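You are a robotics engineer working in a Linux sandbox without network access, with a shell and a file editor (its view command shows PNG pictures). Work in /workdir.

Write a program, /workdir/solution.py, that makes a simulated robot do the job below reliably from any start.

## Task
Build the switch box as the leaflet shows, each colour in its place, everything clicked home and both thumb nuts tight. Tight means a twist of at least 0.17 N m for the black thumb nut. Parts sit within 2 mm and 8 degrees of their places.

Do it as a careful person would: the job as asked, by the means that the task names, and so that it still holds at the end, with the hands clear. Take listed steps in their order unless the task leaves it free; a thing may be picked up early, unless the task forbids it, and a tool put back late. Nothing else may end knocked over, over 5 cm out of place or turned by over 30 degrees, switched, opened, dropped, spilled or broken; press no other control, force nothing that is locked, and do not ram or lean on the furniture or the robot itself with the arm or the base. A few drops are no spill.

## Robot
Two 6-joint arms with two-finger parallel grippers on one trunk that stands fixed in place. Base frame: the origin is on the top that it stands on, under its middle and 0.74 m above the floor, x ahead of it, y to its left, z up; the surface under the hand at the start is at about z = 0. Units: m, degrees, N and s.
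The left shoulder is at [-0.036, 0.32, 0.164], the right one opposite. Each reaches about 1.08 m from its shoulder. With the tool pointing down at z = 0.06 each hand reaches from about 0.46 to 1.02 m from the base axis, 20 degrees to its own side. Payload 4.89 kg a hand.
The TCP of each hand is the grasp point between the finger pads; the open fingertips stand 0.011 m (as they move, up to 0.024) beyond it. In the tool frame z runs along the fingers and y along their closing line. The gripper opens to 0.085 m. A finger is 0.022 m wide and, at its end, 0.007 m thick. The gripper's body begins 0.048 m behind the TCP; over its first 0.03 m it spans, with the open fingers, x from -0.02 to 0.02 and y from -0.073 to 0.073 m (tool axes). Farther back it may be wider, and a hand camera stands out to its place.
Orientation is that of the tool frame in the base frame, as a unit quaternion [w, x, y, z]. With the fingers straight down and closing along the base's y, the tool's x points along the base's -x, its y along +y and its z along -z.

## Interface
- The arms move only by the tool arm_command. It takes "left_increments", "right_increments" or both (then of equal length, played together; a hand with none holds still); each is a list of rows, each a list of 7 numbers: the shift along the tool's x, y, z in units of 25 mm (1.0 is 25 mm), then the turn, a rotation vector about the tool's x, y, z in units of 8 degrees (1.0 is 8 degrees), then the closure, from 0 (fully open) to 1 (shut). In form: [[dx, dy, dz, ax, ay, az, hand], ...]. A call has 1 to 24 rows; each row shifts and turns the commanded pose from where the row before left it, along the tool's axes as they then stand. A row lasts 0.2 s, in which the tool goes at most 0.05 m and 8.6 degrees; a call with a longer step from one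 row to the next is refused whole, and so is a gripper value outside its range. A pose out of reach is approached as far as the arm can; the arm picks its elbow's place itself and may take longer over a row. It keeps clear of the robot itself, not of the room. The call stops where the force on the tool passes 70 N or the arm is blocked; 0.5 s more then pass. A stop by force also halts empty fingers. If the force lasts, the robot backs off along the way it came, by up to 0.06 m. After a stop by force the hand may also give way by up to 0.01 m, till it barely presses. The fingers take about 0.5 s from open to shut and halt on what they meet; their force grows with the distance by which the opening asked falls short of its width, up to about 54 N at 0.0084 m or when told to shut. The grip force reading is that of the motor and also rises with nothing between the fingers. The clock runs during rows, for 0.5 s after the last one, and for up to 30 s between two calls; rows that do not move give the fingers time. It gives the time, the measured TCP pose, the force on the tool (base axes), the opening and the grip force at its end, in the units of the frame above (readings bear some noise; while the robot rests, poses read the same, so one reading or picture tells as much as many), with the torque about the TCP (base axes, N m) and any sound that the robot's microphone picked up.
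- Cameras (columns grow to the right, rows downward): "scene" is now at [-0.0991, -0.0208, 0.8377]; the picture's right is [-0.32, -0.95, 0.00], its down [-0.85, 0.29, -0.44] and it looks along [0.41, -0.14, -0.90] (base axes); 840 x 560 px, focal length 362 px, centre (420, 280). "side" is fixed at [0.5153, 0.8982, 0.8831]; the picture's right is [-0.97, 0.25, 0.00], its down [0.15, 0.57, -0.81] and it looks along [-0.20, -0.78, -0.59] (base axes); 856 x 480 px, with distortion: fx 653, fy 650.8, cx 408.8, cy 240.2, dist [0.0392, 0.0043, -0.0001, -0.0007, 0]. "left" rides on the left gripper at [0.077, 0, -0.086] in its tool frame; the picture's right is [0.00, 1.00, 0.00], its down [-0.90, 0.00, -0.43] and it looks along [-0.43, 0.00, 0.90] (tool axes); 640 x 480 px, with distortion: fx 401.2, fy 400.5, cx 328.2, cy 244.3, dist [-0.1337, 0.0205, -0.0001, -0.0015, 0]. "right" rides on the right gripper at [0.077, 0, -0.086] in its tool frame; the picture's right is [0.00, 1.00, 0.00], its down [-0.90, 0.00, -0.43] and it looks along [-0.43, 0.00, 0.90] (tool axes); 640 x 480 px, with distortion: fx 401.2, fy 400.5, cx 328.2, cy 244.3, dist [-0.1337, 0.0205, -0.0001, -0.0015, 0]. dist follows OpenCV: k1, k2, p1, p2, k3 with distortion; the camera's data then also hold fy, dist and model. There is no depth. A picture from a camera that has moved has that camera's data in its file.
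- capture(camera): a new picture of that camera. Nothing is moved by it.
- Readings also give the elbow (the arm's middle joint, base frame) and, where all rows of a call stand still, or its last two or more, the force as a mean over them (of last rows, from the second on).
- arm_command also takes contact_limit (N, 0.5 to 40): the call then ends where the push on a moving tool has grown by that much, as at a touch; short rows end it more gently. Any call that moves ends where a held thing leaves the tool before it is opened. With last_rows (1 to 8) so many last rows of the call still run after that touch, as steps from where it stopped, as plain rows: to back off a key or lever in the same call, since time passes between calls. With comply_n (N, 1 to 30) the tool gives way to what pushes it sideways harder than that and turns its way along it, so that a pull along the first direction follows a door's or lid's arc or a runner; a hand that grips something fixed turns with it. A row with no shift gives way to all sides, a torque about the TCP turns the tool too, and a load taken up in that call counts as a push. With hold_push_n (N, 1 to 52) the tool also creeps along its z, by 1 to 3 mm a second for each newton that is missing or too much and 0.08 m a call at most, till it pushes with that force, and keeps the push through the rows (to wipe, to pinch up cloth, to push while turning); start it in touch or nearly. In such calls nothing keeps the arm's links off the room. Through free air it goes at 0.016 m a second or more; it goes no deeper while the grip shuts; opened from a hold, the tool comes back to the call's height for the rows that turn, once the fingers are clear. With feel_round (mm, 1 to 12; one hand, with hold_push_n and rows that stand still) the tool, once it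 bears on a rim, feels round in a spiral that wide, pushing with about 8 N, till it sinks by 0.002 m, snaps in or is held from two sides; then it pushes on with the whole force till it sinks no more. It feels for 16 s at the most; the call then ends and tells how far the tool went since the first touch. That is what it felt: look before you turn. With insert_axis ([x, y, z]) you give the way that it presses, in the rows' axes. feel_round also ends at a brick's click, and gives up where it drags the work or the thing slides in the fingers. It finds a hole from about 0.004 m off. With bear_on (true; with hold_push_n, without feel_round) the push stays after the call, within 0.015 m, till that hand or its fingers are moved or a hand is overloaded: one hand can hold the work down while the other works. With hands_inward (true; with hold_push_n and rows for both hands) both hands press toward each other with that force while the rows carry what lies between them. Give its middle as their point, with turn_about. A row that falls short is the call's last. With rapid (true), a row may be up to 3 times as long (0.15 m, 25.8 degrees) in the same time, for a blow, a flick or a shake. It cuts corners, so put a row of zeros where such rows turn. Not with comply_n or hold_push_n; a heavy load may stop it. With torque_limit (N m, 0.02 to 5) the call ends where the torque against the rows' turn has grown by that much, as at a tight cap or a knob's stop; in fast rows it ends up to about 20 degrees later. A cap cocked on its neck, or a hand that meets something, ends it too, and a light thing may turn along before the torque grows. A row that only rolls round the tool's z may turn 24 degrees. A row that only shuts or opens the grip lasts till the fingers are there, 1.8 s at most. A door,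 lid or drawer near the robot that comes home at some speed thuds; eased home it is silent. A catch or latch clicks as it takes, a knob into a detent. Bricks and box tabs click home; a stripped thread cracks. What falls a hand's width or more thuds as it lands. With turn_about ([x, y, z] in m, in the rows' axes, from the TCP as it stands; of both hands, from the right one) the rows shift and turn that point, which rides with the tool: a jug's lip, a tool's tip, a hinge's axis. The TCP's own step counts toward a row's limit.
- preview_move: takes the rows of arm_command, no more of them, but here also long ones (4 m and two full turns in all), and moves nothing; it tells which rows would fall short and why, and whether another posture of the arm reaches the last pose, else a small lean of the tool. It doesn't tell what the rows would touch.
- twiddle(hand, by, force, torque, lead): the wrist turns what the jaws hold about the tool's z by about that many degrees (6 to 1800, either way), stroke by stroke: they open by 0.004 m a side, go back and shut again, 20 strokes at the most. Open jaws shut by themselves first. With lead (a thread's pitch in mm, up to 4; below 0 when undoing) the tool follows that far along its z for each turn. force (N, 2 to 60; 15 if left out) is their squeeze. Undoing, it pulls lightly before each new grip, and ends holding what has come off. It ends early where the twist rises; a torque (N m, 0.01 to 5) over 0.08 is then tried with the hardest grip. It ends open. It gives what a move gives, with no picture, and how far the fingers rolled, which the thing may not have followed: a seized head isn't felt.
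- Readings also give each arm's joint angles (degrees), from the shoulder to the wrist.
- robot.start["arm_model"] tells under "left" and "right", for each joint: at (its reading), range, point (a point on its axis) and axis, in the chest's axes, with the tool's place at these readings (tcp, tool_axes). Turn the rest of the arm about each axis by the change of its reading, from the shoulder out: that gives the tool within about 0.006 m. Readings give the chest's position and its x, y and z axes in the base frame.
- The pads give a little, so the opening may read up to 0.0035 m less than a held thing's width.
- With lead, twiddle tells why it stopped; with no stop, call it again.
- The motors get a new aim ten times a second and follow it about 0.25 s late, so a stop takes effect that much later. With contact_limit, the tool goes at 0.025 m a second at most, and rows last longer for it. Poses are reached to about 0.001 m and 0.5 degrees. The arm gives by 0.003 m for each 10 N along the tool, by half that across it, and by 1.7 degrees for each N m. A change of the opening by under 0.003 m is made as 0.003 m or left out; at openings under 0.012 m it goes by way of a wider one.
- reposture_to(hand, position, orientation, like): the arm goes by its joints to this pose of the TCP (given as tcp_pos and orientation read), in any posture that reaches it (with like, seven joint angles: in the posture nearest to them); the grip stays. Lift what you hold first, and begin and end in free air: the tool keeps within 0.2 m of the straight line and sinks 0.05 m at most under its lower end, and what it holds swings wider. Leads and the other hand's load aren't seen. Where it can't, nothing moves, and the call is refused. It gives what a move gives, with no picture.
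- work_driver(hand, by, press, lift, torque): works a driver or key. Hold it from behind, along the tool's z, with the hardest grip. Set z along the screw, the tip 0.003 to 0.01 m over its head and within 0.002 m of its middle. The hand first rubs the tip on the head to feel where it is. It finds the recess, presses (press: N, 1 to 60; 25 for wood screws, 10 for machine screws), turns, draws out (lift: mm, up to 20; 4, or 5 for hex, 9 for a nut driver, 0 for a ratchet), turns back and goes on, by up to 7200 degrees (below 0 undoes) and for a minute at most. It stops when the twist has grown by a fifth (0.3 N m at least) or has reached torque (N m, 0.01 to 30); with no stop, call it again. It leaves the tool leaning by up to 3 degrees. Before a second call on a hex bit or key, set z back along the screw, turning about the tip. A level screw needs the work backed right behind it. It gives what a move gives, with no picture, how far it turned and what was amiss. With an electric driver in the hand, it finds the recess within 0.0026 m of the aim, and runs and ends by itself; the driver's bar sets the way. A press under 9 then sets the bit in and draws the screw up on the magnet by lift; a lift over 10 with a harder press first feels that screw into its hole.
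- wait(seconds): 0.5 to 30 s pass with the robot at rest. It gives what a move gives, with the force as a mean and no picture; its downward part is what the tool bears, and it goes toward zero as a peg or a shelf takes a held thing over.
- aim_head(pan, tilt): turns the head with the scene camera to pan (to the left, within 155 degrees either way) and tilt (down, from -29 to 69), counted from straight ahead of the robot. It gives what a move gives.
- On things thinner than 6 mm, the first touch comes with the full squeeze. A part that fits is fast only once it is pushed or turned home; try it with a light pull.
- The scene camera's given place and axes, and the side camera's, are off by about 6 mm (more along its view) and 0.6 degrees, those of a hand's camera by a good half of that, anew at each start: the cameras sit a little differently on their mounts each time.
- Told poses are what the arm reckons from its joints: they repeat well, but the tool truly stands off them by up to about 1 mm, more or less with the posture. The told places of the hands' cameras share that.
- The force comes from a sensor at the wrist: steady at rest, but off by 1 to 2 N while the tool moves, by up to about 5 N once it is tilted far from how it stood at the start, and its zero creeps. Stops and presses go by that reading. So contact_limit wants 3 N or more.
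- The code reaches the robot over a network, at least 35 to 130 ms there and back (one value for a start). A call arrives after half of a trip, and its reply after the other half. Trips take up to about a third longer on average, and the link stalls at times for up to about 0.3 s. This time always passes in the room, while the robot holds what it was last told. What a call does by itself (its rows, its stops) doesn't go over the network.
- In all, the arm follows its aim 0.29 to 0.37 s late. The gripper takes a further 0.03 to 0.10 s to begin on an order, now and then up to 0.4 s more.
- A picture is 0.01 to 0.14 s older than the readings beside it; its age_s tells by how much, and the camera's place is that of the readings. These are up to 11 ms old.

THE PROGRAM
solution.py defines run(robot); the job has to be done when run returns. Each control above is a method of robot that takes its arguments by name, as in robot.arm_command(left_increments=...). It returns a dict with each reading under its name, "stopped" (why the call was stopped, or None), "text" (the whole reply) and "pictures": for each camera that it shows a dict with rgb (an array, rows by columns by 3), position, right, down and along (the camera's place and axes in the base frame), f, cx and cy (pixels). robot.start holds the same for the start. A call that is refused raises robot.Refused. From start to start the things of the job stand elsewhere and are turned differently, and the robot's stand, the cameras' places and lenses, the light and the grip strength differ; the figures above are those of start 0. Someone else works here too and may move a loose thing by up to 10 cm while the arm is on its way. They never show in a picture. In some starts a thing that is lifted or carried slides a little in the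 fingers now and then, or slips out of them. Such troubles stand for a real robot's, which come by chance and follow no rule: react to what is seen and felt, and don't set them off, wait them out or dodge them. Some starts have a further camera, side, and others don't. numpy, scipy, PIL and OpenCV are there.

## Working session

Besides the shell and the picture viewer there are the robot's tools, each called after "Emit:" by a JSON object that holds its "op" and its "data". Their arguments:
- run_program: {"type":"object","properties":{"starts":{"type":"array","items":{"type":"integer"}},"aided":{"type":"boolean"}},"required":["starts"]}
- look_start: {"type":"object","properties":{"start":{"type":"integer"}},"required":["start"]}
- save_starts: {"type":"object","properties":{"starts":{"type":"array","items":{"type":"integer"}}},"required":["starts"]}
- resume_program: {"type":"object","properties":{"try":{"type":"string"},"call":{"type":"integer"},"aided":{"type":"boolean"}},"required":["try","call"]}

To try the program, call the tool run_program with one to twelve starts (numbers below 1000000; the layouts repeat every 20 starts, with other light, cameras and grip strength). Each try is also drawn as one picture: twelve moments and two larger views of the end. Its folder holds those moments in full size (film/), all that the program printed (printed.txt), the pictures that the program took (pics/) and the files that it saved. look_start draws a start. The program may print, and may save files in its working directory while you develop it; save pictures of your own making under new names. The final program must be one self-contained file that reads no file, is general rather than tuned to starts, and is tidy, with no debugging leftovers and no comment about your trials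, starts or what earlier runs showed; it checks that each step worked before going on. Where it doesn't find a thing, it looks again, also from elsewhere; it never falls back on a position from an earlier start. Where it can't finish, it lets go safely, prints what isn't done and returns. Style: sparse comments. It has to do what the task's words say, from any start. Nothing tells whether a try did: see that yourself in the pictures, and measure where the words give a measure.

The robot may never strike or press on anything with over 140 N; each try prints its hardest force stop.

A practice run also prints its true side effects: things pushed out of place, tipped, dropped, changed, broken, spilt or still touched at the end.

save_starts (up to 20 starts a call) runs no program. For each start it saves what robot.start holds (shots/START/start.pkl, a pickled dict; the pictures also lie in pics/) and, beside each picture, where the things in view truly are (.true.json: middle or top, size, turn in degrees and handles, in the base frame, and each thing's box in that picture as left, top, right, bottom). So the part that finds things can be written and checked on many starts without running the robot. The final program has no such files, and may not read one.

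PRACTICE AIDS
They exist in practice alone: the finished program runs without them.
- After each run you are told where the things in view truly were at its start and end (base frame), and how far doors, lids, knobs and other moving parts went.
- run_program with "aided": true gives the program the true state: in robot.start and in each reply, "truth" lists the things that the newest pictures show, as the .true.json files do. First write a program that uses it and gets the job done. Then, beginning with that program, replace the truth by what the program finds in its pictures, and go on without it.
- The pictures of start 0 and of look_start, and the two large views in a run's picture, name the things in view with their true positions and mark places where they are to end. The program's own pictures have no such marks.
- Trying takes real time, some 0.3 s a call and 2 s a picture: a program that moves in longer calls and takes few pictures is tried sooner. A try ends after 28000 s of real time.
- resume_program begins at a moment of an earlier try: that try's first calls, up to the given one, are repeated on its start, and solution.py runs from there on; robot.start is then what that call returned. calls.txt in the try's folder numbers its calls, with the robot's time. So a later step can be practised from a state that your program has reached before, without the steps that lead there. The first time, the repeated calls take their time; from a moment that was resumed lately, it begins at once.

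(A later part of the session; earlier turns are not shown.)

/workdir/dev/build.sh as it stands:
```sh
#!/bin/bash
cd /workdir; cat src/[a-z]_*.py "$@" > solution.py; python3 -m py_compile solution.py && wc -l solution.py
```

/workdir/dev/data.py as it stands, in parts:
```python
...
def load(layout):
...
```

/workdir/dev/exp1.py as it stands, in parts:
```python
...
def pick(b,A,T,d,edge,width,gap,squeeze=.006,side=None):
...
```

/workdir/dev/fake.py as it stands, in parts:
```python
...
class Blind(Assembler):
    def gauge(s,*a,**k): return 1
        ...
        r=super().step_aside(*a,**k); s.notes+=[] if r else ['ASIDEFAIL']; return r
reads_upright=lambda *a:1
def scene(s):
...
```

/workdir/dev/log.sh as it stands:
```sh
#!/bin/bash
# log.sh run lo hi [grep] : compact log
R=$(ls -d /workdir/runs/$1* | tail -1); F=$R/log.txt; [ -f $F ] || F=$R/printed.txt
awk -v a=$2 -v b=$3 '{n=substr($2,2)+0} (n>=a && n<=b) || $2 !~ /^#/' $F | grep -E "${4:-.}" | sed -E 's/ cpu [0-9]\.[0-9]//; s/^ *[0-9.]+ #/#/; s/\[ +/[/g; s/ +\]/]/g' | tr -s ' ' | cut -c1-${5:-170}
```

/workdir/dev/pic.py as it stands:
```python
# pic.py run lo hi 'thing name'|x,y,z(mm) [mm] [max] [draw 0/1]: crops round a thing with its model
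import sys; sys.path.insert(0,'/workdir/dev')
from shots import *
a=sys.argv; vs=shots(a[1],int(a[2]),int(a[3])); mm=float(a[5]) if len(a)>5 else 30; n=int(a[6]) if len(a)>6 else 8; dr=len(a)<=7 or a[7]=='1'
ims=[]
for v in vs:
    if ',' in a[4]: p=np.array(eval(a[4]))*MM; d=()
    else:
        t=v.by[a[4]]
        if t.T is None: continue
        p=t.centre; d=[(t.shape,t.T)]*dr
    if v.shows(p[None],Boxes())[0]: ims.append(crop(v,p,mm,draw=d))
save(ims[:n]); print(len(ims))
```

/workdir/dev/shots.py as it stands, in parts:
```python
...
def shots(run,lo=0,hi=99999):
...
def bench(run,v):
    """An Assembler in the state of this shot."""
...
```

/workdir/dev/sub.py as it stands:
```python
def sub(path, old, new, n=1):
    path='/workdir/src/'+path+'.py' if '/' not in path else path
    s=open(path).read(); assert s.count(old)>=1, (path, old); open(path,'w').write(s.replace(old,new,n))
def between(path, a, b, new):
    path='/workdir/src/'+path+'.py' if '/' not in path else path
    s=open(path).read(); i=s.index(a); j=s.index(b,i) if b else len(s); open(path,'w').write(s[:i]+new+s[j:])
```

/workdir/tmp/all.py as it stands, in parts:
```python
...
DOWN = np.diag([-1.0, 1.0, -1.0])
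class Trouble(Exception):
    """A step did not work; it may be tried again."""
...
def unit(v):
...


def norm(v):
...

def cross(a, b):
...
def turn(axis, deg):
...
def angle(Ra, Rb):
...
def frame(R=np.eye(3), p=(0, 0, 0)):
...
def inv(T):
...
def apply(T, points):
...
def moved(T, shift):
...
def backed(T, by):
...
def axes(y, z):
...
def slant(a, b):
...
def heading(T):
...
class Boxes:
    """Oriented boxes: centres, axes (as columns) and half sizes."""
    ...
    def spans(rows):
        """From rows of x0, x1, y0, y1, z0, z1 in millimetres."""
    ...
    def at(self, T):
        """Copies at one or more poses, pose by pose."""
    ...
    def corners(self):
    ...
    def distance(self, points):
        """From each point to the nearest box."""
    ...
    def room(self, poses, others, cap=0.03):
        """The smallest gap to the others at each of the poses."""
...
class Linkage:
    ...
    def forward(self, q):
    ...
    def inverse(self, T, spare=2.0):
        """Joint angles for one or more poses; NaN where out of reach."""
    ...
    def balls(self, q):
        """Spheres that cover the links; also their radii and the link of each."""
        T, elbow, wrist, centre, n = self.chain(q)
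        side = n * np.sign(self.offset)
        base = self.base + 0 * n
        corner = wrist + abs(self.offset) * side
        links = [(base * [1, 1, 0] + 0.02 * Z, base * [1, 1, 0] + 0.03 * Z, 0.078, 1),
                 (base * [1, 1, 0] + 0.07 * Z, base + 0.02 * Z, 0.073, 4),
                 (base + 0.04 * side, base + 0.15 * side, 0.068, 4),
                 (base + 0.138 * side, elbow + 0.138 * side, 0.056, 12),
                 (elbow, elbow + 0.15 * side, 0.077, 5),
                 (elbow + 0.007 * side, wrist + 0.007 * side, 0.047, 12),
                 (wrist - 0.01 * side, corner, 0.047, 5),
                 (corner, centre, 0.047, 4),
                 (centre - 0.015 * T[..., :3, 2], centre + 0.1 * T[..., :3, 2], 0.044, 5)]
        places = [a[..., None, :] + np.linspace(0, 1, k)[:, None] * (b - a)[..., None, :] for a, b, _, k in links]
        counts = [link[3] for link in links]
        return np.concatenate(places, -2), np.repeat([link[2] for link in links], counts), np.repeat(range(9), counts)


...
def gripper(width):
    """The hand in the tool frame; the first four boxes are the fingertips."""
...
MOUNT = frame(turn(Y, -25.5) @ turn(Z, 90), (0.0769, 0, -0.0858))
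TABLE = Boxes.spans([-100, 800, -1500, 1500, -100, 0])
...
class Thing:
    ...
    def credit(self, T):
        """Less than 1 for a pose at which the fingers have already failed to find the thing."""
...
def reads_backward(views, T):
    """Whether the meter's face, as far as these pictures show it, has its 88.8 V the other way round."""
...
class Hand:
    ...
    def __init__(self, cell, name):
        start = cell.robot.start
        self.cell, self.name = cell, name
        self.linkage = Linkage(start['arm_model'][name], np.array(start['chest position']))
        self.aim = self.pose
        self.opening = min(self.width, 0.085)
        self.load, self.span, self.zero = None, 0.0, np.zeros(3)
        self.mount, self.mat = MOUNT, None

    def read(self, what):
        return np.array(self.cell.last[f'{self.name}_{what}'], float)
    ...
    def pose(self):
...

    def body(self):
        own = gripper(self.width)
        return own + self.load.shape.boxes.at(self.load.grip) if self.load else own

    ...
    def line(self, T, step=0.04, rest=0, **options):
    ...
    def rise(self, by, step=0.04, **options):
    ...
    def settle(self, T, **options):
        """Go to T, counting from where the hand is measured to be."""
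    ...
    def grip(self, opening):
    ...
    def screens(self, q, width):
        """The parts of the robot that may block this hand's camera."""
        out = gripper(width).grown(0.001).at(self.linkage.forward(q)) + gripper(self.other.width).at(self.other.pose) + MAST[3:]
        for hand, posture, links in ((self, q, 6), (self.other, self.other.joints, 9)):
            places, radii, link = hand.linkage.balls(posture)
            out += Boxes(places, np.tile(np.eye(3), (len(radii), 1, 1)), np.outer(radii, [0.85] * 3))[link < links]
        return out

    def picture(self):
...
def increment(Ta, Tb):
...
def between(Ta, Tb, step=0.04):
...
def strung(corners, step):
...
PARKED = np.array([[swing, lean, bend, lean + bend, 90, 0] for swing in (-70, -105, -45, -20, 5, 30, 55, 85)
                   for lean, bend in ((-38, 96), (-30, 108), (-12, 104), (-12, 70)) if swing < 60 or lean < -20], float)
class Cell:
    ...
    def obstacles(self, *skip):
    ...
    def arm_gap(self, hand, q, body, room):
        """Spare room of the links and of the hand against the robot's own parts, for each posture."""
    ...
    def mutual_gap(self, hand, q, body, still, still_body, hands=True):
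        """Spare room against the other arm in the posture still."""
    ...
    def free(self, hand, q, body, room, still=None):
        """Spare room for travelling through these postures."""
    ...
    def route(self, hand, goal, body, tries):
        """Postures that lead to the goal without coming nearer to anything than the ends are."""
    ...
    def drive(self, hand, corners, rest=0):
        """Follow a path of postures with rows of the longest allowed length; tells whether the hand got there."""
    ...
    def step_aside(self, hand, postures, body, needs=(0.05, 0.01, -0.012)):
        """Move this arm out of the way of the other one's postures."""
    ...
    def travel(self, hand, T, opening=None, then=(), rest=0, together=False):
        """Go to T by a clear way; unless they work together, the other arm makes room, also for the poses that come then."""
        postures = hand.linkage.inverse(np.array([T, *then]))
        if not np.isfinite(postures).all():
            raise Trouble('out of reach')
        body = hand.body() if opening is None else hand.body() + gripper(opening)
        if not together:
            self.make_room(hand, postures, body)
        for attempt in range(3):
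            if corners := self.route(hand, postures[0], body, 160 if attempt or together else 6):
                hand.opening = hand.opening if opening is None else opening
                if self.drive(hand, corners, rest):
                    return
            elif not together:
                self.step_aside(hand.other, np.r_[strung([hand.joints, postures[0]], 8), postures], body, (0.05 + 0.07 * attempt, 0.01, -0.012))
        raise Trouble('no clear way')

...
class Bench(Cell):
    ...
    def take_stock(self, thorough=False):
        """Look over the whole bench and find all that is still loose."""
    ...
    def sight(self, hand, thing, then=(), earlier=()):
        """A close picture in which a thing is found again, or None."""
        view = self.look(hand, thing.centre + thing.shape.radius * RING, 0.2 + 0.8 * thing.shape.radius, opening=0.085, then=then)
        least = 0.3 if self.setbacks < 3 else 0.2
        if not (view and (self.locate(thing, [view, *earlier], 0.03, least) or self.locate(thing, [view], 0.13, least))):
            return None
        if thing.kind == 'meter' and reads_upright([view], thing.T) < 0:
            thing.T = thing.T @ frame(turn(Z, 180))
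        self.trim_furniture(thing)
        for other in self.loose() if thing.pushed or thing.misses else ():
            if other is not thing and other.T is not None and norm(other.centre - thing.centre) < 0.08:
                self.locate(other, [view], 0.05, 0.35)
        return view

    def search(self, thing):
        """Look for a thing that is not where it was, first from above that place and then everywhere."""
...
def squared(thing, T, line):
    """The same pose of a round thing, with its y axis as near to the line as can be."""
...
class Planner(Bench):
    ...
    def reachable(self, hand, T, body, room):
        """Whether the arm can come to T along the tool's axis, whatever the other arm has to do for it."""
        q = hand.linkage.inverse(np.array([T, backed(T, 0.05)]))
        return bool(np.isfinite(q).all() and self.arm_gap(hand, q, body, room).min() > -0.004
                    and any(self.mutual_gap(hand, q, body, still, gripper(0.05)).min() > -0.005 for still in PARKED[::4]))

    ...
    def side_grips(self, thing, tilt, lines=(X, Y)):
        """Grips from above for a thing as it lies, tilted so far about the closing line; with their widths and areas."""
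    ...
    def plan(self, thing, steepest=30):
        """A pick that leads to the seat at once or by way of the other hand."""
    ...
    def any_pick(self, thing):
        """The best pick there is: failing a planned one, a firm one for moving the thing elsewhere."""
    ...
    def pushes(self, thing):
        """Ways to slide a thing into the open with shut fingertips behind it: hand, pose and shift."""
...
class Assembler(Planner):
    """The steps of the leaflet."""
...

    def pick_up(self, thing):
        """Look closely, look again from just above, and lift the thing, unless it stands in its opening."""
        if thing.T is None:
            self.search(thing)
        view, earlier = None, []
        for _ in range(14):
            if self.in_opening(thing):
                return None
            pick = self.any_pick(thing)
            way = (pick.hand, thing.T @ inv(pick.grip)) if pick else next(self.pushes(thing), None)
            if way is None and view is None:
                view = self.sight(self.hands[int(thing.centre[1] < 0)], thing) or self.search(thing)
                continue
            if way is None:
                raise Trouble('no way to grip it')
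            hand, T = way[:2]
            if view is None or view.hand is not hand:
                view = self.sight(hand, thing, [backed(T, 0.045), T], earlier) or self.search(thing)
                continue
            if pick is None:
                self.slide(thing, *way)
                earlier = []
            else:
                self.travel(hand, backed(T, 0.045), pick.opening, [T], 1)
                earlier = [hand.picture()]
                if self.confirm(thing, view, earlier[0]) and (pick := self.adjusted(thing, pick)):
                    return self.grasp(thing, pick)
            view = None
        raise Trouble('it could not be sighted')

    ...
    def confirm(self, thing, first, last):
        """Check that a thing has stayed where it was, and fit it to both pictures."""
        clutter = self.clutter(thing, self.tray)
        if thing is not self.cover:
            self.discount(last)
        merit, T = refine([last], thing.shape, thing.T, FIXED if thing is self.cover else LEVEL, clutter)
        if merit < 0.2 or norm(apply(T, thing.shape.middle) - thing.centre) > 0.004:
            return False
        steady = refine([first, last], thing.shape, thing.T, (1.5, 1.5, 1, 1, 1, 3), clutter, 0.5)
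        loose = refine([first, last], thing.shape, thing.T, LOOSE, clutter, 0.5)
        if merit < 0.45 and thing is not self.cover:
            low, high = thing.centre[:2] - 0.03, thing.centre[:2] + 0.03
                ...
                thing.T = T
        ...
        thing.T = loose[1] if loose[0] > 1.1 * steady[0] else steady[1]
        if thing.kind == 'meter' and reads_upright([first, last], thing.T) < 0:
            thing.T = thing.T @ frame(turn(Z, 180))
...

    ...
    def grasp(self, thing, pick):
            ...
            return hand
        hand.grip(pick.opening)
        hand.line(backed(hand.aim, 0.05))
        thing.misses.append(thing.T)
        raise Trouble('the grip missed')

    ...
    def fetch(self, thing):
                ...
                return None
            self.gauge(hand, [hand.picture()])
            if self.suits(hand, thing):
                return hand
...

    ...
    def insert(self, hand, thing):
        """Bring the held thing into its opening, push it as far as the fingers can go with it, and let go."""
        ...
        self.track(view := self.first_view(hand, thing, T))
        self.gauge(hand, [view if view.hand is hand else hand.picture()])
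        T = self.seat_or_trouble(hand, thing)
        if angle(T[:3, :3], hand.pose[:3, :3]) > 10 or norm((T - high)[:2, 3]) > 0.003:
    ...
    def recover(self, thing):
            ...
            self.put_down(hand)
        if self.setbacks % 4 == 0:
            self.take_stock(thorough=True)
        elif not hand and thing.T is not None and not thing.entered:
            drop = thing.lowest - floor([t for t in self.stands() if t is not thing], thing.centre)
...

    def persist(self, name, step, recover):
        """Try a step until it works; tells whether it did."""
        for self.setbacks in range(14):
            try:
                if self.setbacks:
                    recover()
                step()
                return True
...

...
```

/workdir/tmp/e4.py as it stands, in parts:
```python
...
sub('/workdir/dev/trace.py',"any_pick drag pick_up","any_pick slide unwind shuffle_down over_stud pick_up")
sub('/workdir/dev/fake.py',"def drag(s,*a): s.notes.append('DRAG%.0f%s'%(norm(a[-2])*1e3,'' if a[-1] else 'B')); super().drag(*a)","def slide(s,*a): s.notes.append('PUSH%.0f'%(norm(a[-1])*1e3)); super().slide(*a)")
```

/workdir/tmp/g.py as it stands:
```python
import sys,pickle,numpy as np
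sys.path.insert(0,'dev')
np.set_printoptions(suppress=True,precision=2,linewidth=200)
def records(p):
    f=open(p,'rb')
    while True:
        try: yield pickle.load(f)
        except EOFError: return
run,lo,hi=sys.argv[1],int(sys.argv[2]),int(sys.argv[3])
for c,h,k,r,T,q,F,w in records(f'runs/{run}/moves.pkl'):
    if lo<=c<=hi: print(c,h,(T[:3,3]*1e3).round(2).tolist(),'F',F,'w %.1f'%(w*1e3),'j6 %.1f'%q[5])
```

```bash
cd /workdir; export OMP_NUM_THREADS=1 OPENBLAS_NUM_THREADS=1; cat > tmp/t_guard3.py <<'E'
exec(open('/workdir/dev/shots.py').read())
import re
v=shots('037_start99',459,459)[-1]; b=bench('037_start99',v); H={h.name:h for h in b.hands}; R=H['right']
data=pickle.load(open('runs/039_start99/guard.pkl','rb'))
bad=[];good=[]
for name,q,w,still,ow,text in data:
    m=re.search(r'\(row (\d+): ([^;]*)',text); k=int(m[1])-6 if m else len(q)
    good+=[(name,x,w,still) for x in q[:k]]
    if m: bad.append((name,q[k],w,still,q[k-1]))
def gap(name,q,w,still,foot):
    hand=H[name]; body=gripper(w); T=hand.linkage.forward(q)
    g=min(b.arm_gap(hand,q[None],body,Boxes())[0],b.mutual_gap(hand,q[None],body,still,gripper(.05))[0])
    return g,[body.distance(apply(inv(T),R.linkage.base*[1,1,0]+np.array(zs)[:,None]*Z)).min()-r-.015 for zs,r in foot]
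feet=[((z0,z1),r) for z0,z1 in ((.02,.04),(.02,.05),(.03,.06),(.045,.045),(.04,.04),(.05,.05),(.035,.035),(.04,.08)) for r in (.078,.082,.086,.09)]
B=[gap(*x[:4],feet) for x in bad]; G=[gap(*x,feet) for x in good[::3]]
gb,fb=np.array([x[0] for x in B]),np.array([x[1] for x in B]); gg,fg=np.array([x[0] for x in G]),np.array([x[1] for x in G])
print('now: bad above -4:',(gb>-.004).sum(),'max',gb.max(),'good lost',(gg<-.004).mean())
for k,f in enumerate(feet):
    m=np.minimum(gb,fb[:,k]); print(f,'bad above -4: %d'%(m>-.004).sum(),'above 0: %d'%(m>0).sum(),(np.sort(m)[::-1][:4]*1e3).round(),'good lost %.2f'%(np.minimum(gg,fg[:,k])<-.004).mean())
E
python3 tmp/t_guard3.py
```

```text
now: bad above -4: 46 max 0.011788076682642298 good lost 0.21676300578034682
((0.02, 0.04), 0.078) bad above -4: 46 above 0: 35 [8. 7. 7. 7.] good lost 0.22
((0.02, 0.04), 0.082) bad above -4: 38 above 0: 20 [6. 4. 4. 3.] good lost 0.22
((0.02, 0.04), 0.086) bad above -4: 22 above 0: 4 [2. 1. 0. 0.] good lost 0.22
((0.02, 0.04), 0.09) bad above -4: 4 above 0: 0 [-2. -3. -4. -4.] good lost 0.23
((0.02, 0.05), 0.078) bad above -4: 46 above 0: 33 [8. 7. 7. 7.] good lost 0.22
((0.02, 0.05), 0.082) bad above -4: 36 above 0: 18 [4. 4. 3. 3.] good lost 0.22
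((0.02, 0.05), 0.086) bad above -4: 18 above 0: 0 [-0. -0. -1. -1.] good lost 0.23
((0.02, 0.05), 0.09) bad above -4: 0 above 0: 0 [-4. -4. -5. -5.] good lost 0.24
((0.03, 0.06), 0.078) bad above -4: 46 above 0: 29 [8. 8. 7. 7.] good lost 0.22
((0.03, 0.06), 0.082) bad above -4: 30 above 0: 13 [4. 4. 3. 3.] good lost 0.22
((0.03, 0.06), 0.086) bad above -4: 13 above 0: 0 [-0. -0. -1. -1.] good lost 0.23
((0.03, 0.06), 0.09) bad above -4: 0 above 0: 0 [-4. -4. -5. -5.] good lost 0.25
((0.045, 0.045), 0.078) bad above -4: 46 above 0: 33 [8. 7. 7. 7.] good lost 0.22
((0.045, 0.045), 0.082) bad above -4: 38 above 0: 21 [4. 4. 4. 3.] good lost 0.22
((0.045, 0.045), 0.086) bad above -4: 21 above 0: 1 [ 0. -0. -0. -0.] good lost 0.22
((0.045, 0.045), 0.09) bad above -4: 1 above 0: 0 [-4. -4. -4. -4.] good lost 0.23
((0.04, 0.04), 0.078) bad above -4: 46 above 0: 35 [8. 7. 7. 7.] good lost 0.22
((0.04, 0.04), 0.082) bad above -4: 39 above 0: 22 [6. 4. 4. 3.] good lost 0.22
((0.04, 0.04), 0.086) bad above -4: 24 above 0: 4 [2. 1. 0. 0.] good lost 0.22
((0.04, 0.04), 0.09) bad above -4: 4 above 0: 0 [-2. -3. -4. -4.] good lost 0.23
((0.05, 0.05), 0.078) bad above -4: 46 above 0: 33 [8. 7. 7. 7.] good lost 0.22
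((0.05, 0.05), 0.082) bad above -4: 41 above 0: 22 [4. 4. 4. 3.] good lost 0.22
((0.05, 0.05), 0.086) bad above -4: 22 above 0: 1 [ 0. -0. -0. -1.] good lost 0.22
((0.05, 0.05), 0.09) bad above -4: 1 above 0: 0 [-4. -4. -4. -5.] good lost 0.24
((0.035, 0.035), 0.078) bad above -4: 46 above 0: 35 [9. 8. 8. 7.] good lost 0.22
((0.035, 0.035), 0.082) bad above -4: 38 above 0: 21 [7. 5. 5. 4.] good lost 0.22
((0.035, 0.035), 0.086) bad above -4: 23 above 0: 8 [4. 2. 2. 1.] good lost 0.22
((0.035, 0.035), 0.09) bad above -4: 10 above 0: 0 [-0. -2. -2. -3.] good lost 0.23
((0.04, 0.08), 0.078) bad above -4: 42 above 0: 24 [8. 7. 7. 7.] good lost 0.22
((0.04, 0.08), 0.082) bad above -4: 26 above 0: 12 [4. 3. 3. 3.] good lost 0.23
((0.04, 0.08), 0.086) bad above -4: 12 above 0: 2 [ 1.  0. -1. -1.] good lost 0.25
((0.04, 0.08), 0.09) bad above -4: 2 above 0: 0 [-3. -4. -5. -5.] good lost 0.27
```

```bash
cd /workdir; export OMP_NUM_THREADS=1 OPENBLAS_NUM_THREADS=1; cat > tmp/e2.py <<'E'
import sys; sys.path.insert(0,'/workdir/dev')
from sub import *
sub('b_kin',"base * [1, 1, 0] + 0.03 * Z, 0.078, 1)","base * [1, 1, 0] + 0.05 * Z, 0.091, 2)")
sub('f_hand',"np.outer(radii, [0.85] * 3))","np.outer(radii.clip(0, 0.075), [0.85] * 3))")
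sub('f_hand',"        self.mount, self.mat = MOUNT, None\n","        self.mount, self.mat = MOUNT, None\n        self.barred = []\n")
sub('f_hand','''    def body(self):
        own = gripper(self.width)''','''    def balks_at(self, T):
        """Whether the arm has lately failed to get to a pose like this."""
        return any(norm((T - pose)[:3, 3]) < 0.02 and angle(T[:3, :3], pose[:3, :3]) < 12 for pose in self.barred)

    def body(self):
        own = gripper(self.width)''')
sub('f_hand',"        raise Trouble('no clear way')","        hand.barred.append(T)\n        raise Trouble('no clear way')")
sub('h_grasp','''        q = hand.linkage.inverse(np.array([T, backed(T, 0.05)]))
        return bool(np.isfinite(q).all() and self.arm_gap(hand, q, body, room).min() > -0.004
''','''        poses = np.array([T, backed(T, 0.05)])
        q = hand.linkage.inverse(poses)
        return bool(np.isfinite(q).all() and not any(map(hand.balks_at, poses)) and self.arm_gap(hand, q, body, room).min() > -0.004
''')
sub('i_job','''        hand.grip(pick.opening)
        hand.line(backed(hand.aim, 0.05))
        thing.misses.append(thing.T)
''','''        if norm((hand.pose - hand.aim)[:3, 3]) > 0.002 or thing.credit(thing.T) < 1:
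            hand.barred.append(T)
        hand.grip(pick.opening)
        hand.settle(backed(hand.pose, 0.05))
        thing.misses.append(thing.T)
''')
sub('i_job','''        if self.setbacks % 4 == 0:
            self.take_stock(thorough=True)
''','''        if self.setbacks % 4 == 0:
            self.take_stock(thorough=True)
''')
sub('i_job','''        for self.setbacks in range(14):
            try:
''','''        for self.setbacks in range(14):
            for hand in self.hands if self.setbacks % 7 == 0 else ():
                hand.barred = []
            try:
''')
sub('g_bench',"reads_upright([view], thing.T) < 0:","reads_backward([view], thing.T):")
sub('i_job',"reads_upright([first, last], thing.T) < 0:","reads_backward([first, last], thing.T):")
sub('i_job','''    def pick_up(self, thing):''','''    def inspect(self, hand, view):
        """Gauge the load in the hand's own picture, which also shows the way round of a meter."""
        self.gauge(hand, [view])
        if hand.load.kind == 'meter' and reads_backward([view], hand.pose @ hand.load.grip):
            hand.load.grip = hand.load.grip @ frame(turn(Z, 180))

    def pick_up(self, thing):''')
sub('i_job',"            self.gauge(hand, [hand.picture()])\n","            self.inspect(hand, hand.picture())\n")
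sub('i_job',"        self.gauge(hand, [view if view.hand is hand else hand.picture()])\n","        self.inspect(hand, view if view.hand is hand else hand.picture())\n")
sub('/workdir/dev/fake.py',"reads_upright=lambda *a:1","reads_backward=lambda *a:False")
E
python3 tmp/e2.py; grep -n "reads_upright" dev/*.py; cat > tmp/t_pick.py <<'E'
exec(open('/workdir/dev/shots.py').read())
import time
for run,c,name in (('037_start97',735,'red lamp'),('037_start99',459,'meter')):
    v=shots(run,c,c)[-1]; b=bench(run,v); t=b.by[name]
    for k in range(6):
        t0=time.time(); p=b.any_pick(t)
        if p:
            T=t.T@inv(p.grip); print(run,p.hand.name,p.width,p.opening,'tilt %.0f'%slant(T[:3,2],-Z),p.hand.linkage.inverse(T),'planned',b.plan(t) is not None,'%.1fs'%(time.time()-t0)); p.hand.barred.append(T)
        else:
            w=next(b.pushes(t),None); print(run,'push',w and (w[0].name,w[0].linkage.inverse(w[1]),w[2]*1e3),'%.1fs'%(time.time()-t0))
            if not w: break
            w[0].barred.append(w[1])
E
python3 tmp/t_pick.py; python3 tmp/g.py 037_start99 459 470 | cut -c1-220
```

```text
037_start97 push None 19.8s
037_start99 left 0.0477 0.0587 tilt 0 [  70.6    47.34   68.68  116.     90.01 -114.12] planned False 14.6s
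037_start99 left 0.0289 0.0399 tilt 15 [ 68.25  41.78  84.62 139.89  83.38 154.32] planned False 15.1s
037_start99 left 0.0477 0.0587 tilt 15 [ 66.2   50.59  64.02 107.3   76.86  60.64] planned False 14.8s
037_start99 left 0.0289 0.0399 tilt 15 [ 68.36  43.05  84.31 140.86  83.41 -25.57] planned False 14.4s
037_start99 left 0.0477 0.0587 tilt 15 [  66.2    50.59   64.02  107.3    76.86 -119.36] planned False 15.2s
037_start99 left 0.0289 0.0399 tilt 30 [ 65.84  41.83  95.81 164.46  76.03 154.47] planned False 15.0s
460 left [188.4, -346.5, 68.5] F [-0.4 -0.5 -0.1] w 40.0 j6 156.1
461 left [188.2, -346.9, 49.8] F [0.2 0.4 0. ] w 40.0 j6 156.1
462 left [188.2, -347.0, 50.0] F [0.2 0.2 0. ] w 40.0 j6 156.1
463 left [188.2, -347.0, 50.0] F [ 0.1  0.4 -0.1] w 40.0 j6 156.1
464 left [188.4, -347.1, 99.2] F [-0.1  0.  -0.3] w 40.0 j6 156.2
465 left [189.1, -347.3, 159.1] F [-0.1 -0.2 -0.5] w 40.0 j6 156.1
466 right [290.9, -132.0, 545.5] F [ 0.5 -1.   0.3] w 34.1 j6 7.4
467 right [-59.3, -237.3, 464.3] F [ 0.3 -0.7 -0.3] w 34.1 j6 8.0
468 left [206.1, -299.4, 303.8] F [ 0.4 -0.3  0.3] w 84.7 j6 136.1
469 left [206.0, -299.5, 303.5] F [ 0.1 -0.5  0.3] w 84.7 j6 136.1
470 left [203.1, -300.0, 294.2] F [-0.1  0.1  0.3] w 84.7 j6 134.7
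```

```bash
cd /workdir; export OMP_NUM_THREADS=1 OPENBLAS_NUM_THREADS=1; ls -d runs/*start{17,37,57,77,97,19,39,59,79,99} 2>/dev/null; dev/log.sh 037_start97 0 790 'red lamp|=====' 200 | tail -24; python3 - <<'E'
import json,glob
for s in range(20):
    seen={}
    for f in glob.glob('/workdir/shots/%d/pics/*.true.json'%s):
        d=json.load(open(f)); d=d['things'] if isinstance(d,dict) and 'things' in d else d
        for t in d:
            p=t.get('middle') or t.get('top')
            if p and ((p[0]-.06)**2+(abs(p[1])-.42)**2)**.5<.19: seen[t['name'],round(p[0],3),round(p[1],3)]=round(((p[0]-.06)**2+(abs(p[1])-.42)**2)**.5,3)
    print(s,seen)
E
python3 dev/pic.py 037_start97 0 760 'red lamp' 70 12
```

```text
runs/017_start37
runs/017_start39
runs/037_start97
runs/037_start99
runs/038_start99
runs/039_start99
#243 ===== relay [313. -385. 8.]
#287 ===== cover [314. 303. 27.]
#339 ===== first nut [187. -391. 8.]
#433 ===== second nut [266. -199. 22.]
#494 ===== meter [388. -282. 10.]
#531 ===== red rocker [63. -207. 7.]
#580 ===== green rocker [311. -130. 28.]
#625 ===== yellow rocker [154. -43. 7.]
#670 ===== blue rocker [138. -116. 7.]
#725 ===== red lamp [120. -327. 6.]
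#725 any_pick red lamp -> pick left w9.6 o20.6 tilt30 p[8.4 0. 28.9]
#729 any_pick red lamp -> pick left w9.5 o20.5 tilt30 p[9.2 0. 29.4]
#740 pick_up red lamp TROUBLE the grip missed
#740 SETBACK red lamp the grip missed
#748 search red lamp -> None
#748 recover red lamp -> None
#748 ===== red lamp [120. -326. 6.]
#748 any_pick red lamp -> pick left w9.5 o20.5 tilt30 p[9.2 0. 29.4]
#751 any_pick red lamp -> pick left w9.5 o20.5 tilt30 p[9.2 0. 29.4]
#762 pick_up red lamp TROUBLE the grip missed
#762 SETBACK red lamp the grip missed
#770 locate red lamp -> False
#770 locate red lamp -> False
#770 sight left red lamp -> None
0 {}
1 {}
2 {}
3 {}
4 {}
5 {}
6 {}
7 {}
8 {}
9 {}
10 {}
11 {}
12 {}
13 {}
14 {}
15 {}
16 {}
17 {}
18 {}
19 {}
23
```

View /workdir/tmp/m.png

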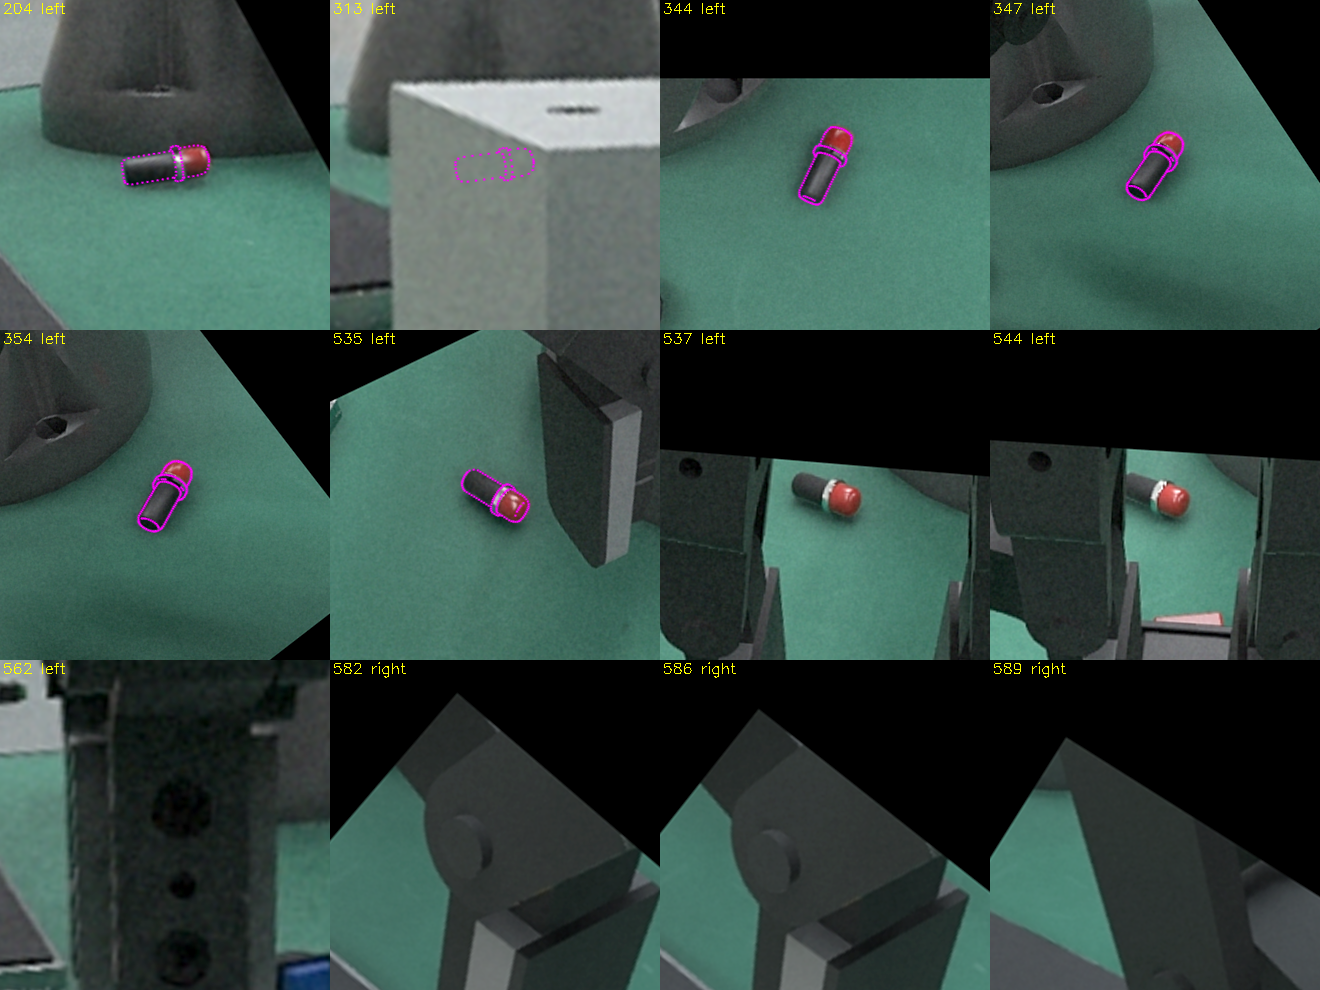

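```bash
cd /workdir; export OMP_NUM_THREADS=1 OPENBLAS_NUM_THREADS=1; dev/log.sh 017_start37 0 9999 'red lamp|SETBACK' 200 | tail -14; tail -2 runs/017_start37/printed.txt | cut -c1-200; cat > tmp/t_pick2.py <<'E'
exec(open('/workdir/dev/shots.py').read())
run,c,name='037_start97',735,'red lamp'
v=shots(run,c,c)[-1]; b=bench(run,v); t=b.by[name]; R=b.hands[1]
print(t.centre*1e3,t.T[:3,2],'radial',unit((t.centre-R.linkage.base)*[1,1,0]),norm((t.centre-R.linkage.base)[:2]))
t.T=squared(t,t.T,cross(Z,t.T[:3,2])); room=b.obstacles(t)
for lines,tilt in itertools.product([(X,Y),(Z,)],(0,15,30,45,55,65)):
    grips,widths,areas=b.side_grips(t,tilt,lines)
    if not len(grips): print(lines,tilt,'none'); continue
    T=t.T@inv(grips)
    for hand in b.hands:
        q=hand.linkage.inverse(T); ok=np.isfinite(q[:,0]); best=(-9,)
        for k in np.flatnonzero(ok):
            body=gripper(min(widths[k]+.005,.085))
            if body.room(T[k],room+TABLE,.001)[0]<.0002: continue
            qq=hand.linkage.inverse(np.array([T[k],backed(T[k],.05)]))
            if not np.isfinite(qq).all(): continue
            a=b.arm_gap(hand,qq,body,room).min(); m=max(b.mutual_gap(hand,qq,body,s,gripper(.05)).min() for s in PARKED[[0,20,24,28]])
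            best=max(best,(min(a,m),a,m,k))
        if best[0]>-9: print(len(lines),tilt,hand.name,len(grips),ok.sum(),(np.array(best[:3])*1e3).round(1),q[best[3]],'w',widths[best[3]],'area %.0f'%(areas[best[3]]*1e6),'z',T[best[3]][:3,2])
        else: print(len(lines),tilt,hand.name,len(grips),ok.sum())
E
python3 tmp/t_pick2.py
```

```text
trouble left 0.25 -0.36 no clear way [ 0.24922846 -0.34243342  0.31878704] None
[ 119.63 -326.57    6.06] [-0.96  0.25  0.1 ] radial [ 0.54  0.84 -0.  ] 0.1110116783602936
2 0 left 130 130 [-35.7  -3.5 -35.7] [ 73.78  45.35  74.18 119.53  90.    59.45] w 0.0095 area 11 z [ 0.  0. -1.]
2 0 right 130 0
2 15 left 164 164 [-25.3   6.4 -25.3] [ 69.6   48.31  67.53 107.16  77.72  54.33] w 0.0095 area 7 z [-0.25  0.06 -0.97]
2 15 right 164 0
2 30 left 124 124 [-19.8  21.  -19.8] [66.27 52.81 59.78 93.01 66.81 47.89] w 0.0095 area 8 z [-0.48  0.12 -0.87]
2 30 right 124 0
2 45 left 114 114 [-12.7  22.  -12.7] [  63.35   59.78   49.04   75.56   57.74 -140.85] w 0.0095 area 8 z [-0.69  0.17 -0.71]
2 45 right 114 18 [-50. -50.  18.] [-21.68 -12.84 155.44  97.83  95.19  -5.21] w 0.0095 area 8 z [-0.69  0.17 -0.71]
2 55 left 106 106 [-11.6  22.  -11.6] [61.8  66.07 39.34 61.41 52.87 32.02] w 0.0095 area 7 z [-0.79  0.2  -0.57]
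2 55 right 106 27 [-23.4 -23.4  18. ] [-20.78   0.27 151.23  96.67  95.28  -3.71] w 0.0095 area 7 z [-0.79  0.2  -0.57]
2 65 left 74 74 [-44.6 -44.6 -44.6] [  93.99   57.1    84.14  162.28  153.08 -113.34] w 0.0106 area 9 z [ 0.88 -0.22 -0.42]
2 65 right 74 24 [-11.5 -11.5  18. ] [-20.22  11.85 146.94  93.91  95.33  -2.5 ] w 0.0095 area 7 z [-0.88  0.22 -0.42]
1 0 left 92 92 [-23.1   2.5 -23.1] [ 72.92  44.35  75.37 116.61  84.91 -31.54] w 0.0286 area 9 z [-0.1   0.03 -0.99]
1 0 right 92 0
1 15 left 44 44 [-13.5  22.  -13.5] [ 70.54  40.67  87.42 137.5   76.86 -31.92] w 0.0286 area 7 z [-0.16 -0.23 -0.96]
1 15 right 44 0
1 30 left 24 24 [-15.5  22.  -15.5] [ 67.63  39.63  98.42 160.    68.22 149.17] w 0.0286 area 7 z [-0.21 -0.46 -0.86]
1 30 right 24 0
1 45 left 12 6 [-14.6  22.  -14.6] [ 64.74  42.95 105.9  184.17  59.52 -27.2 ] w 0.0286 area 11 z [-0.25 -0.67 -0.7 ]
1 45 right 12 6 [-15.6 -15.6  18. ] [ 37.47  -4.9  150.94 105.52 112.3  147.66] w 0.0286 area 11 z [-0.25 -0.67 -0.7 ]
1 55 left 12 6 [-12.1   8.4 -12.1] [ 62.98  47.66 108.31 201.22  54.13 157.12] w 0.0286 area 11 z [-0.26 -0.78 -0.57]
1 55 right 12 6 [-13.1 -13.1  18. ] [ 41.83   5.92 145.86 100.42 113.99 -25.28] w 0.0286 area 11 z [-0.26 -0.78 -0.57]
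1 65 left 16 8 [-42.  -42.   -9.1] [ 61.54  53.87 108.06 218.44  49.62 163.37] w 0.0286 area 8 z [-0.27 -0.87 -0.42]
1 65 right 16 8 [-10.1 -10.1  18. ] [ 44.91  15.63 140.87  94.17 115.2  -19.17] w 0.0286 area 8 z [-0.27 -0.87 -0.42]
```

```bash
cd /workdir; export OMP_NUM_THREADS=1 OPENBLAS_NUM_THREADS=1; cat > dev/x_guard3.py <<'E'


def run(robot):
    import pickle
    b=Assembler(robot); L,R=b.hands; rng=np.random.default_rng(3); out=[]
    b.furniture=Boxes.spans([[660,900,-1500,1500,0,1500],[450,700,-900,900,0,270]])
    for h in b.hands:
        x,_,z=h.aim[:3,3]; h.rise(max(.33-z,0)); h.line(moved(h.aim,min(.52-x,0)*X))
    centre=R.linkage.base
    for hand,home,n in ((L,(0.27,-0.25,0.25),260),(R,(0.35,-0.35,0.2),140)):
        o=hand.other; still=np.array([70 if o is R else -45,-30,90,60,90,0.])
        b.step_aside(hand,strung([o.joints,still],8),o.body())
        if c:=b.route(o,still,o.body(),100): b.drive(o,c)
        b.travel(hand,frame(DOWN,home),together=True)
        k=0
        for _ in range(40000):
            if k>=n: break
            if abs(hand.width-(w:=[.0145,.034,0.0][k//20%3]))>.005: hand.grip(w)
            body=hand.body()
            way=turn(Z,rng.uniform(-20,80))@X
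            Rm=turn(Z,rng.uniform(-70,70))@turn(cross(Z,way),rng.uniform(15,65))@turn(Z,heading(frame(axes(cross(Z,way),Z)))+rng.choice([0,180,90,-90],p=[.35,.35,.15,.15]))@DOWN
            T=frame(Rm,centre*[1,1,0]+way*rng.uniform(.09,.12)); T=moved(T,(.003-body.at(T).corners()[...,2].min())*Z)
            S=moved(T,way*.05)
            poses=np.array(between(S,T,.05/16.5)); q=hand.linkage.inverse(poses)
            if not np.isfinite(q).all(): continue
            g=np.minimum(b.arm_gap(hand,q,body,Boxes()),b.mutual_gap(hand,q,body,o.joints,o.body()))
            if not(g[0]>.003 and -.04<g[-1]<-.022): continue
            up=hand.linkage.inverse(moved(S,.06*Z))
            if not np.isfinite(up).all(): continue
            lead=np.linspace(hand.joints,up,6)[1:]
            if b.free(hand,lead,body,Boxes(),o.joints).min()<-.02: continue
            chain=[hand.aim,*hand.linkage.forward(lead),*poses]
            try: r=robot.preview_move(**{hand.name+'_increments':[increment(a,c)+[float(np.clip(1-hand.opening/.085,0,1))] for a,c in zip(chain,chain[1:])]})
            except robot.Refused as e: print(e); continue
            out.append((hand.name,q,hand.width,o.joints,o.width,r['text'])); k+=1
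        pickle.dump(out,open('guard.pkl','wb'))
    print(len(out))
E
dev/build.sh dev/x_guard3.py
```

```text
2192 solution.py
```

Emit:
{"op": "run_program", "data": {"starts": [99]}}

```text
start 99: the program ran to its end; ended at 91 s after 430 calls; force stops 0; side effects: none; picture: runs/040_start99/film.png
truly, at the start (base frame, m): steel chassis middle [0.305, 0.04, 0.036], turned -90.0 degrees; grey cover middle [0.319, 0.251, 0.028], turned 158.0 degrees; brown blade fuse middle [0.376, 0.132, 0.002], turned -40.0 degrees; red blade fuse middle [0.207, -0.274, 0.002], turned 90.0 degrees; blue blade fuse middle [0.444, -0.276, 0.002], turned -80.0 degrees; yellow blade fuse middle [0.467, -0.23, 0.002], turned -72.0 degrees; plug-in relay middle [0.363, -0.396, 0.008], turned -44.0 degrees; black thumb nut middle [0.422, -0.341, 0.008], turned 4.0 degrees; black thumb nut middle [0.409, -0.101, 0.008], turned 8.0 degrees; panel voltmeter middle [0.188, -0.346, 0.011], turned -95.0 degrees; red rocker switch middle [0.413, 0.033, 0.007], turned 173.0 degrees; green rocker switch middle [0.462, 0.1, 0.007], turned 134.0 degrees; yellow rocker switch middle [0.374, -0.028, 0.007], turned 115.0 degrees; blue rocker switch middle [0.163, -0.205, 0.007], turned 98.0 degrees; red pilot lamp middle [0.267, -0.36, 0.006], turned -69.0 degrees; green pilot lamp middle [0.428, -0.169, 0.006], turned 168.0 degrees
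truly, at the end (base frame, m): steel chassis middle [0.305, 0.04, 0.036], turned -90.0 degrees; grey cover middle [0.319, 0.251, 0.028], turned 158.0 degrees; brown blade fuse middle [0.376, 0.132, 0.002], turned -40.0 degrees; red blade fuse middle [0.207, -0.274, 0.002], turned 90.0 degrees; blue blade fuse middle [0.444, -0.276, 0.002], turned -80.0 degrees; yellow blade fuse middle [0.467, -0.23, 0.002], turned -72.0 degrees; plug-in relay middle [0.363, -0.396, 0.008], turned -44.0 degrees; black thumb nut middle [0.422, -0.341, 0.008], turned 4.0 degrees; black thumb nut middle [0.409, -0.101, 0.008], turned 8.0 degrees; panel voltmeter middle [0.188, -0.346, 0.011], turned -95.0 degrees; red rocker switch middle [0.413, 0.033, 0.007], turned 173.0 degrees; green rocker switch middle [0.462, 0.1, 0.007], turned 134.0 degrees; yellow rocker switch middle [0.374, -0.028, 0.007], turned 115.0 degrees; blue rocker switch middle [0.163, -0.205, 0.007], turned 98.0 degrees; red pilot lamp middle [0.267, -0.36, 0.006], turned -69.0 degrees; green pilot lamp middle [0.428, -0.169, 0.006], turned 168.0 degrees
400
```

```bash
cd /workdir; export OMP_NUM_THREADS=1 OPENBLAS_NUM_THREADS=1; cat > tmp/t_guard4.py <<'E'
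exec(open('/workdir/dev/shots.py').read())
import re
v=shots('037_start99',459,459)[-1]; b=bench('037_start99',v); H={h.name:h for h in b.hands}; R=H['right']; B=R.linkage.base*[1,1,0]
data=pickle.load(open('runs/040_start99/guard.pkl','rb'))+[d for d in pickle.load(open('runs/039_start99/guard.pkl','rb'))]
rows=[]; cnt=collections.Counter()
for name,q,w,still,ow,text in data:
    m=re.search(r'\(row (\d+): ([^;]*)',text); k=int(m[1])-6 if m else None
    cnt[name,m and m[2], k is not None and k<1]+=1
    if k is None or k<1: continue
    T=H[name].linkage.forward(q[k-1:k+1])
    if norm(T[1,:2,3]-B[:2])>.22: continue
    rows.append((name,T,w))
print(cnt,len(rows))
# distance from points on the axis to the hand, at the last free and first barred pose
zs=np.arange(0,.2,.005)
D=np.array([[gripper(w).distance(apply(inv(t),B+zs[:,None]*Z)) for t in T] for _,T,w in rows])*1e3
for i,z in enumerate(zs[:26]): print('z %.0f'%(z*1e3),'free min',np.percentile(D[:,0,i],[0,2,10]).round(1),' barred',np.percentile(D[:,1,i],[10,50,75,90,100]).round(1))
pickle.dump((D,zs,rows),open('tmp/D.pkl','wb'))
E
python3 tmp/t_guard4.py
```

```text
Counter({('left', "the arm would meet the robot's body", False): 318, ('right', "the arm would meet the robot's body", False): 203, ('left', None, False): 68, ('left', 'the arm would meet the other arm', False): 54, ('right', None, False): 53, ('right', "the arm would meet the robot's body", True): 4}) 546
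z 0 free min [74.2 81.6 87.4]  barred [ 84.5  98.9 107.8 118.1 178.8]
z 5 free min [72.8 80.9 86.5]  barred [ 83.5  97.9 106.4 115.5 178.2]
z 10 free min [71.8 80.4 85.9]  barred [ 82.8  97.  104.8 114.5 176.9]
z 15 free min [71.  80.  85.6]  barred [ 82.6  95.9 103.7 112.6 175.3]
z 20 free min [70.7 79.9 85.6]  barred [ 82.6  95.1 102.7 110.3 174. ]
z 25 free min [70.7 80.1 85.4]  barred [ 82.5  94.6 101.5 108.8 172.7]
z 30 free min [71.  80.6 85.9]  barred [ 82.8  94.2 100.4 106.6 171.6]
z 35 free min [71.7 81.5 86.7]  barred [ 83.7  93.7  99.5 105.4 170.6]
z 40 free min [72.7 82.6 87.6]  barred [ 84.7  93.8  98.9 104.  169.7]
z 45 free min [74.1 83.9 88.7]  barred [ 85.8  94.   98.2 103.7 168.8]
z 50 free min [75.8 85.3 89.7]  barred [ 86.8  94.1  98.  103.4 167.9]
z 55 free min [77.7 86.5 90.1]  barred [ 87.2  94.8  98.5 104.2 167.1]
z 60 free min [79.9 85.5 90.6]  barred [ 87.7  95.4  98.8 103.6 166.4]
z 65 free min [79.3 84.2 91.3]  barred [ 88.5  96.5  99.5 104.1 165.6]
z 70 free min [76.9 83.2 91.6]  barred [ 88.1  97.2 100.9 104.1 164.9]
z 75 free min [74.8 82.1 90.4]  barred [ 87.5  98.2 102.5 106.  164.3]
z 80 free min [73.  81.5 89.5]  barred [ 85.7  98.9 104.4 108.  163.1]
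z 85 free min [71.4 80.3 87.8]  barred [ 84.6 100.3 106.6 110.2 161.1]
z 90 free min [69.9 78.9 86.2]  barred [ 82.8 101.4 108.6 112.4 159.3]
z 95 free min [68.6 77.4 85.1]  barred [ 81.4 102.3 110.9 114.9 157.6]
z 100 free min [67.3 74.8 83.1]  barred [ 80.2 103.1 112.6 117.3 156.1]
z 105 free min [66.2 73.4 81.8]  barred [ 78.7 103.8 114.5 119.5 154.7]
z 110 free min [65.4 73.2 80.9]  barred [ 77.8 104.2 116.2 121.9 153.4]
z 115 free min [65.  72.3 79.7]  barred [ 76.6 104.6 117.9 124.6 153.1]
z 120 free min [65.  70.9 79.1]  barred [ 75.9 104.3 118.8 126.6 153.9]
z 125 free min [64.5 69.8 78.6]  barred [ 75.3 103.9 119.9 128.  154.9]
```

```bash
cd /workdir; export OMP_NUM_THREADS=1 OPENBLAS_NUM_THREADS=1; cat > tmp/t_guard5.py <<'E'
exec(open('/workdir/dev/shots.py').read())
from scipy.optimize import least_squares
D,zs,rows=pickle.load(open('tmp/D.pkl','rb')); B=np.array([.06,-.4202,0])
keep=[i for i in range(len(rows)) if D[i,1,:14].min()<D[i,1,16:].min() and D[i,1,10]<112]
print(len(keep))
mid=np.array([frame(rows[i][1][1][:3,:3],rows[i][1][:,:3,3].mean(0)) for i in keep]); W=np.array([rows[i][2] for i in keep]); N=np.array([rows[i][0] for i in keep])
d50=D[keep][:,:,10].mean(1)
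for n in ('left','right'):
    for w in sorted(set(W.round(2))):
        s=(N==n)&(W.round(2)==w)
        if s.sum()>2: print(n,w,s.sum(),np.percentile(d50[s],[0,10,50,90,100]).round(1))
# where is the point (z=50) in the tool frame?
loc=np.array([apply(inv(T),B+.05*Z) for T in mid])*1e3
from PIL import Image
im=np.full((700,1400,3),255,np.uint8)
for p,w in zip(loc,W):
    c=(255,0,0) if w<.005 else (0,160,0) if w<.025 else (0,0,255) if w<.05 else (0,0,0)
    cv2.circle(im,(int(350+p[0]*2.5),int(350+p[1]*2.5)),3,c,-1)
    cv2.circle(im,(int(800+np.hypot(p[0],p[1])*3.5),int(450-p[2]*3.5)),3,c,-1)
cv2.line(im,(800,0),(800,700),(0,0,0)); cv2.line(im,(800,450),(1400,450),(0,0,0))
cv2.imwrite('tmp/m.png',im[...,::-1])
def model(x,T): 
    p=np.array([apply(inv(t),B+x[0]*Z) for t in T]); return norm(p-np.c_[0*p[:,:2],np.clip(p[:,2],-.1,x[1])])-x[2]
for w0,w1 in ((0,.005),(.005,.025),(.025,.05),(.05,.1)):
    s=(W>=w0)&(W<w1); r=least_squares(model,[.05,0,.11],args=(mid[s],)); print(w0,s.sum(),r.x*1e3,'rms',r.fun.std()*1e3)
E
python3 tmp/t_guard5.py
```

```text
312
left 0.0 38 [ 79.4  85.   92.2  97.8 101.2]
left 0.01 47 [ 74.4  88.1  92.6  98.1 100.2]
left 0.02 10 [ 88.3  89.5  96.6 101.  103. ]
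left 0.03 55 [ 84.4  88.8  94.   98.8 101.2]
left 0.04 7 [ 80.   88.   95.6 101.9 102.2]
left 0.09 6 [ 88.1  90.7  97.  101.  101.3]
right 0.0 30 [ 83.9  87.   92.2 100.2 110.4]
right 0.01 54 [ 81.8  85.5  93.  100.  105.5]
right 0.02 12 [ 88.8  90.4  98.7 103.8 104.9]
right 0.03 37 [ 77.1  84.7  91.5  99.6 101.3]
right 0.04 10 [ 91.8  92.3  96.   99.3 102.2]
right 0.09 6 [ 90.6  90.8  98.5 103.1 106. ]
0 68 [ 95.67   2.9  128.85] rms 4.496434996760312
0.005 123 [113.63   5.3  142.68] rms 5.5887350388756625
0.025 109 [135.93  -3.97 159.7 ] rms 5.29425899967527
0.05 12 [-70.   -88.55 255.8 ] rms 6.9802000917604525
```

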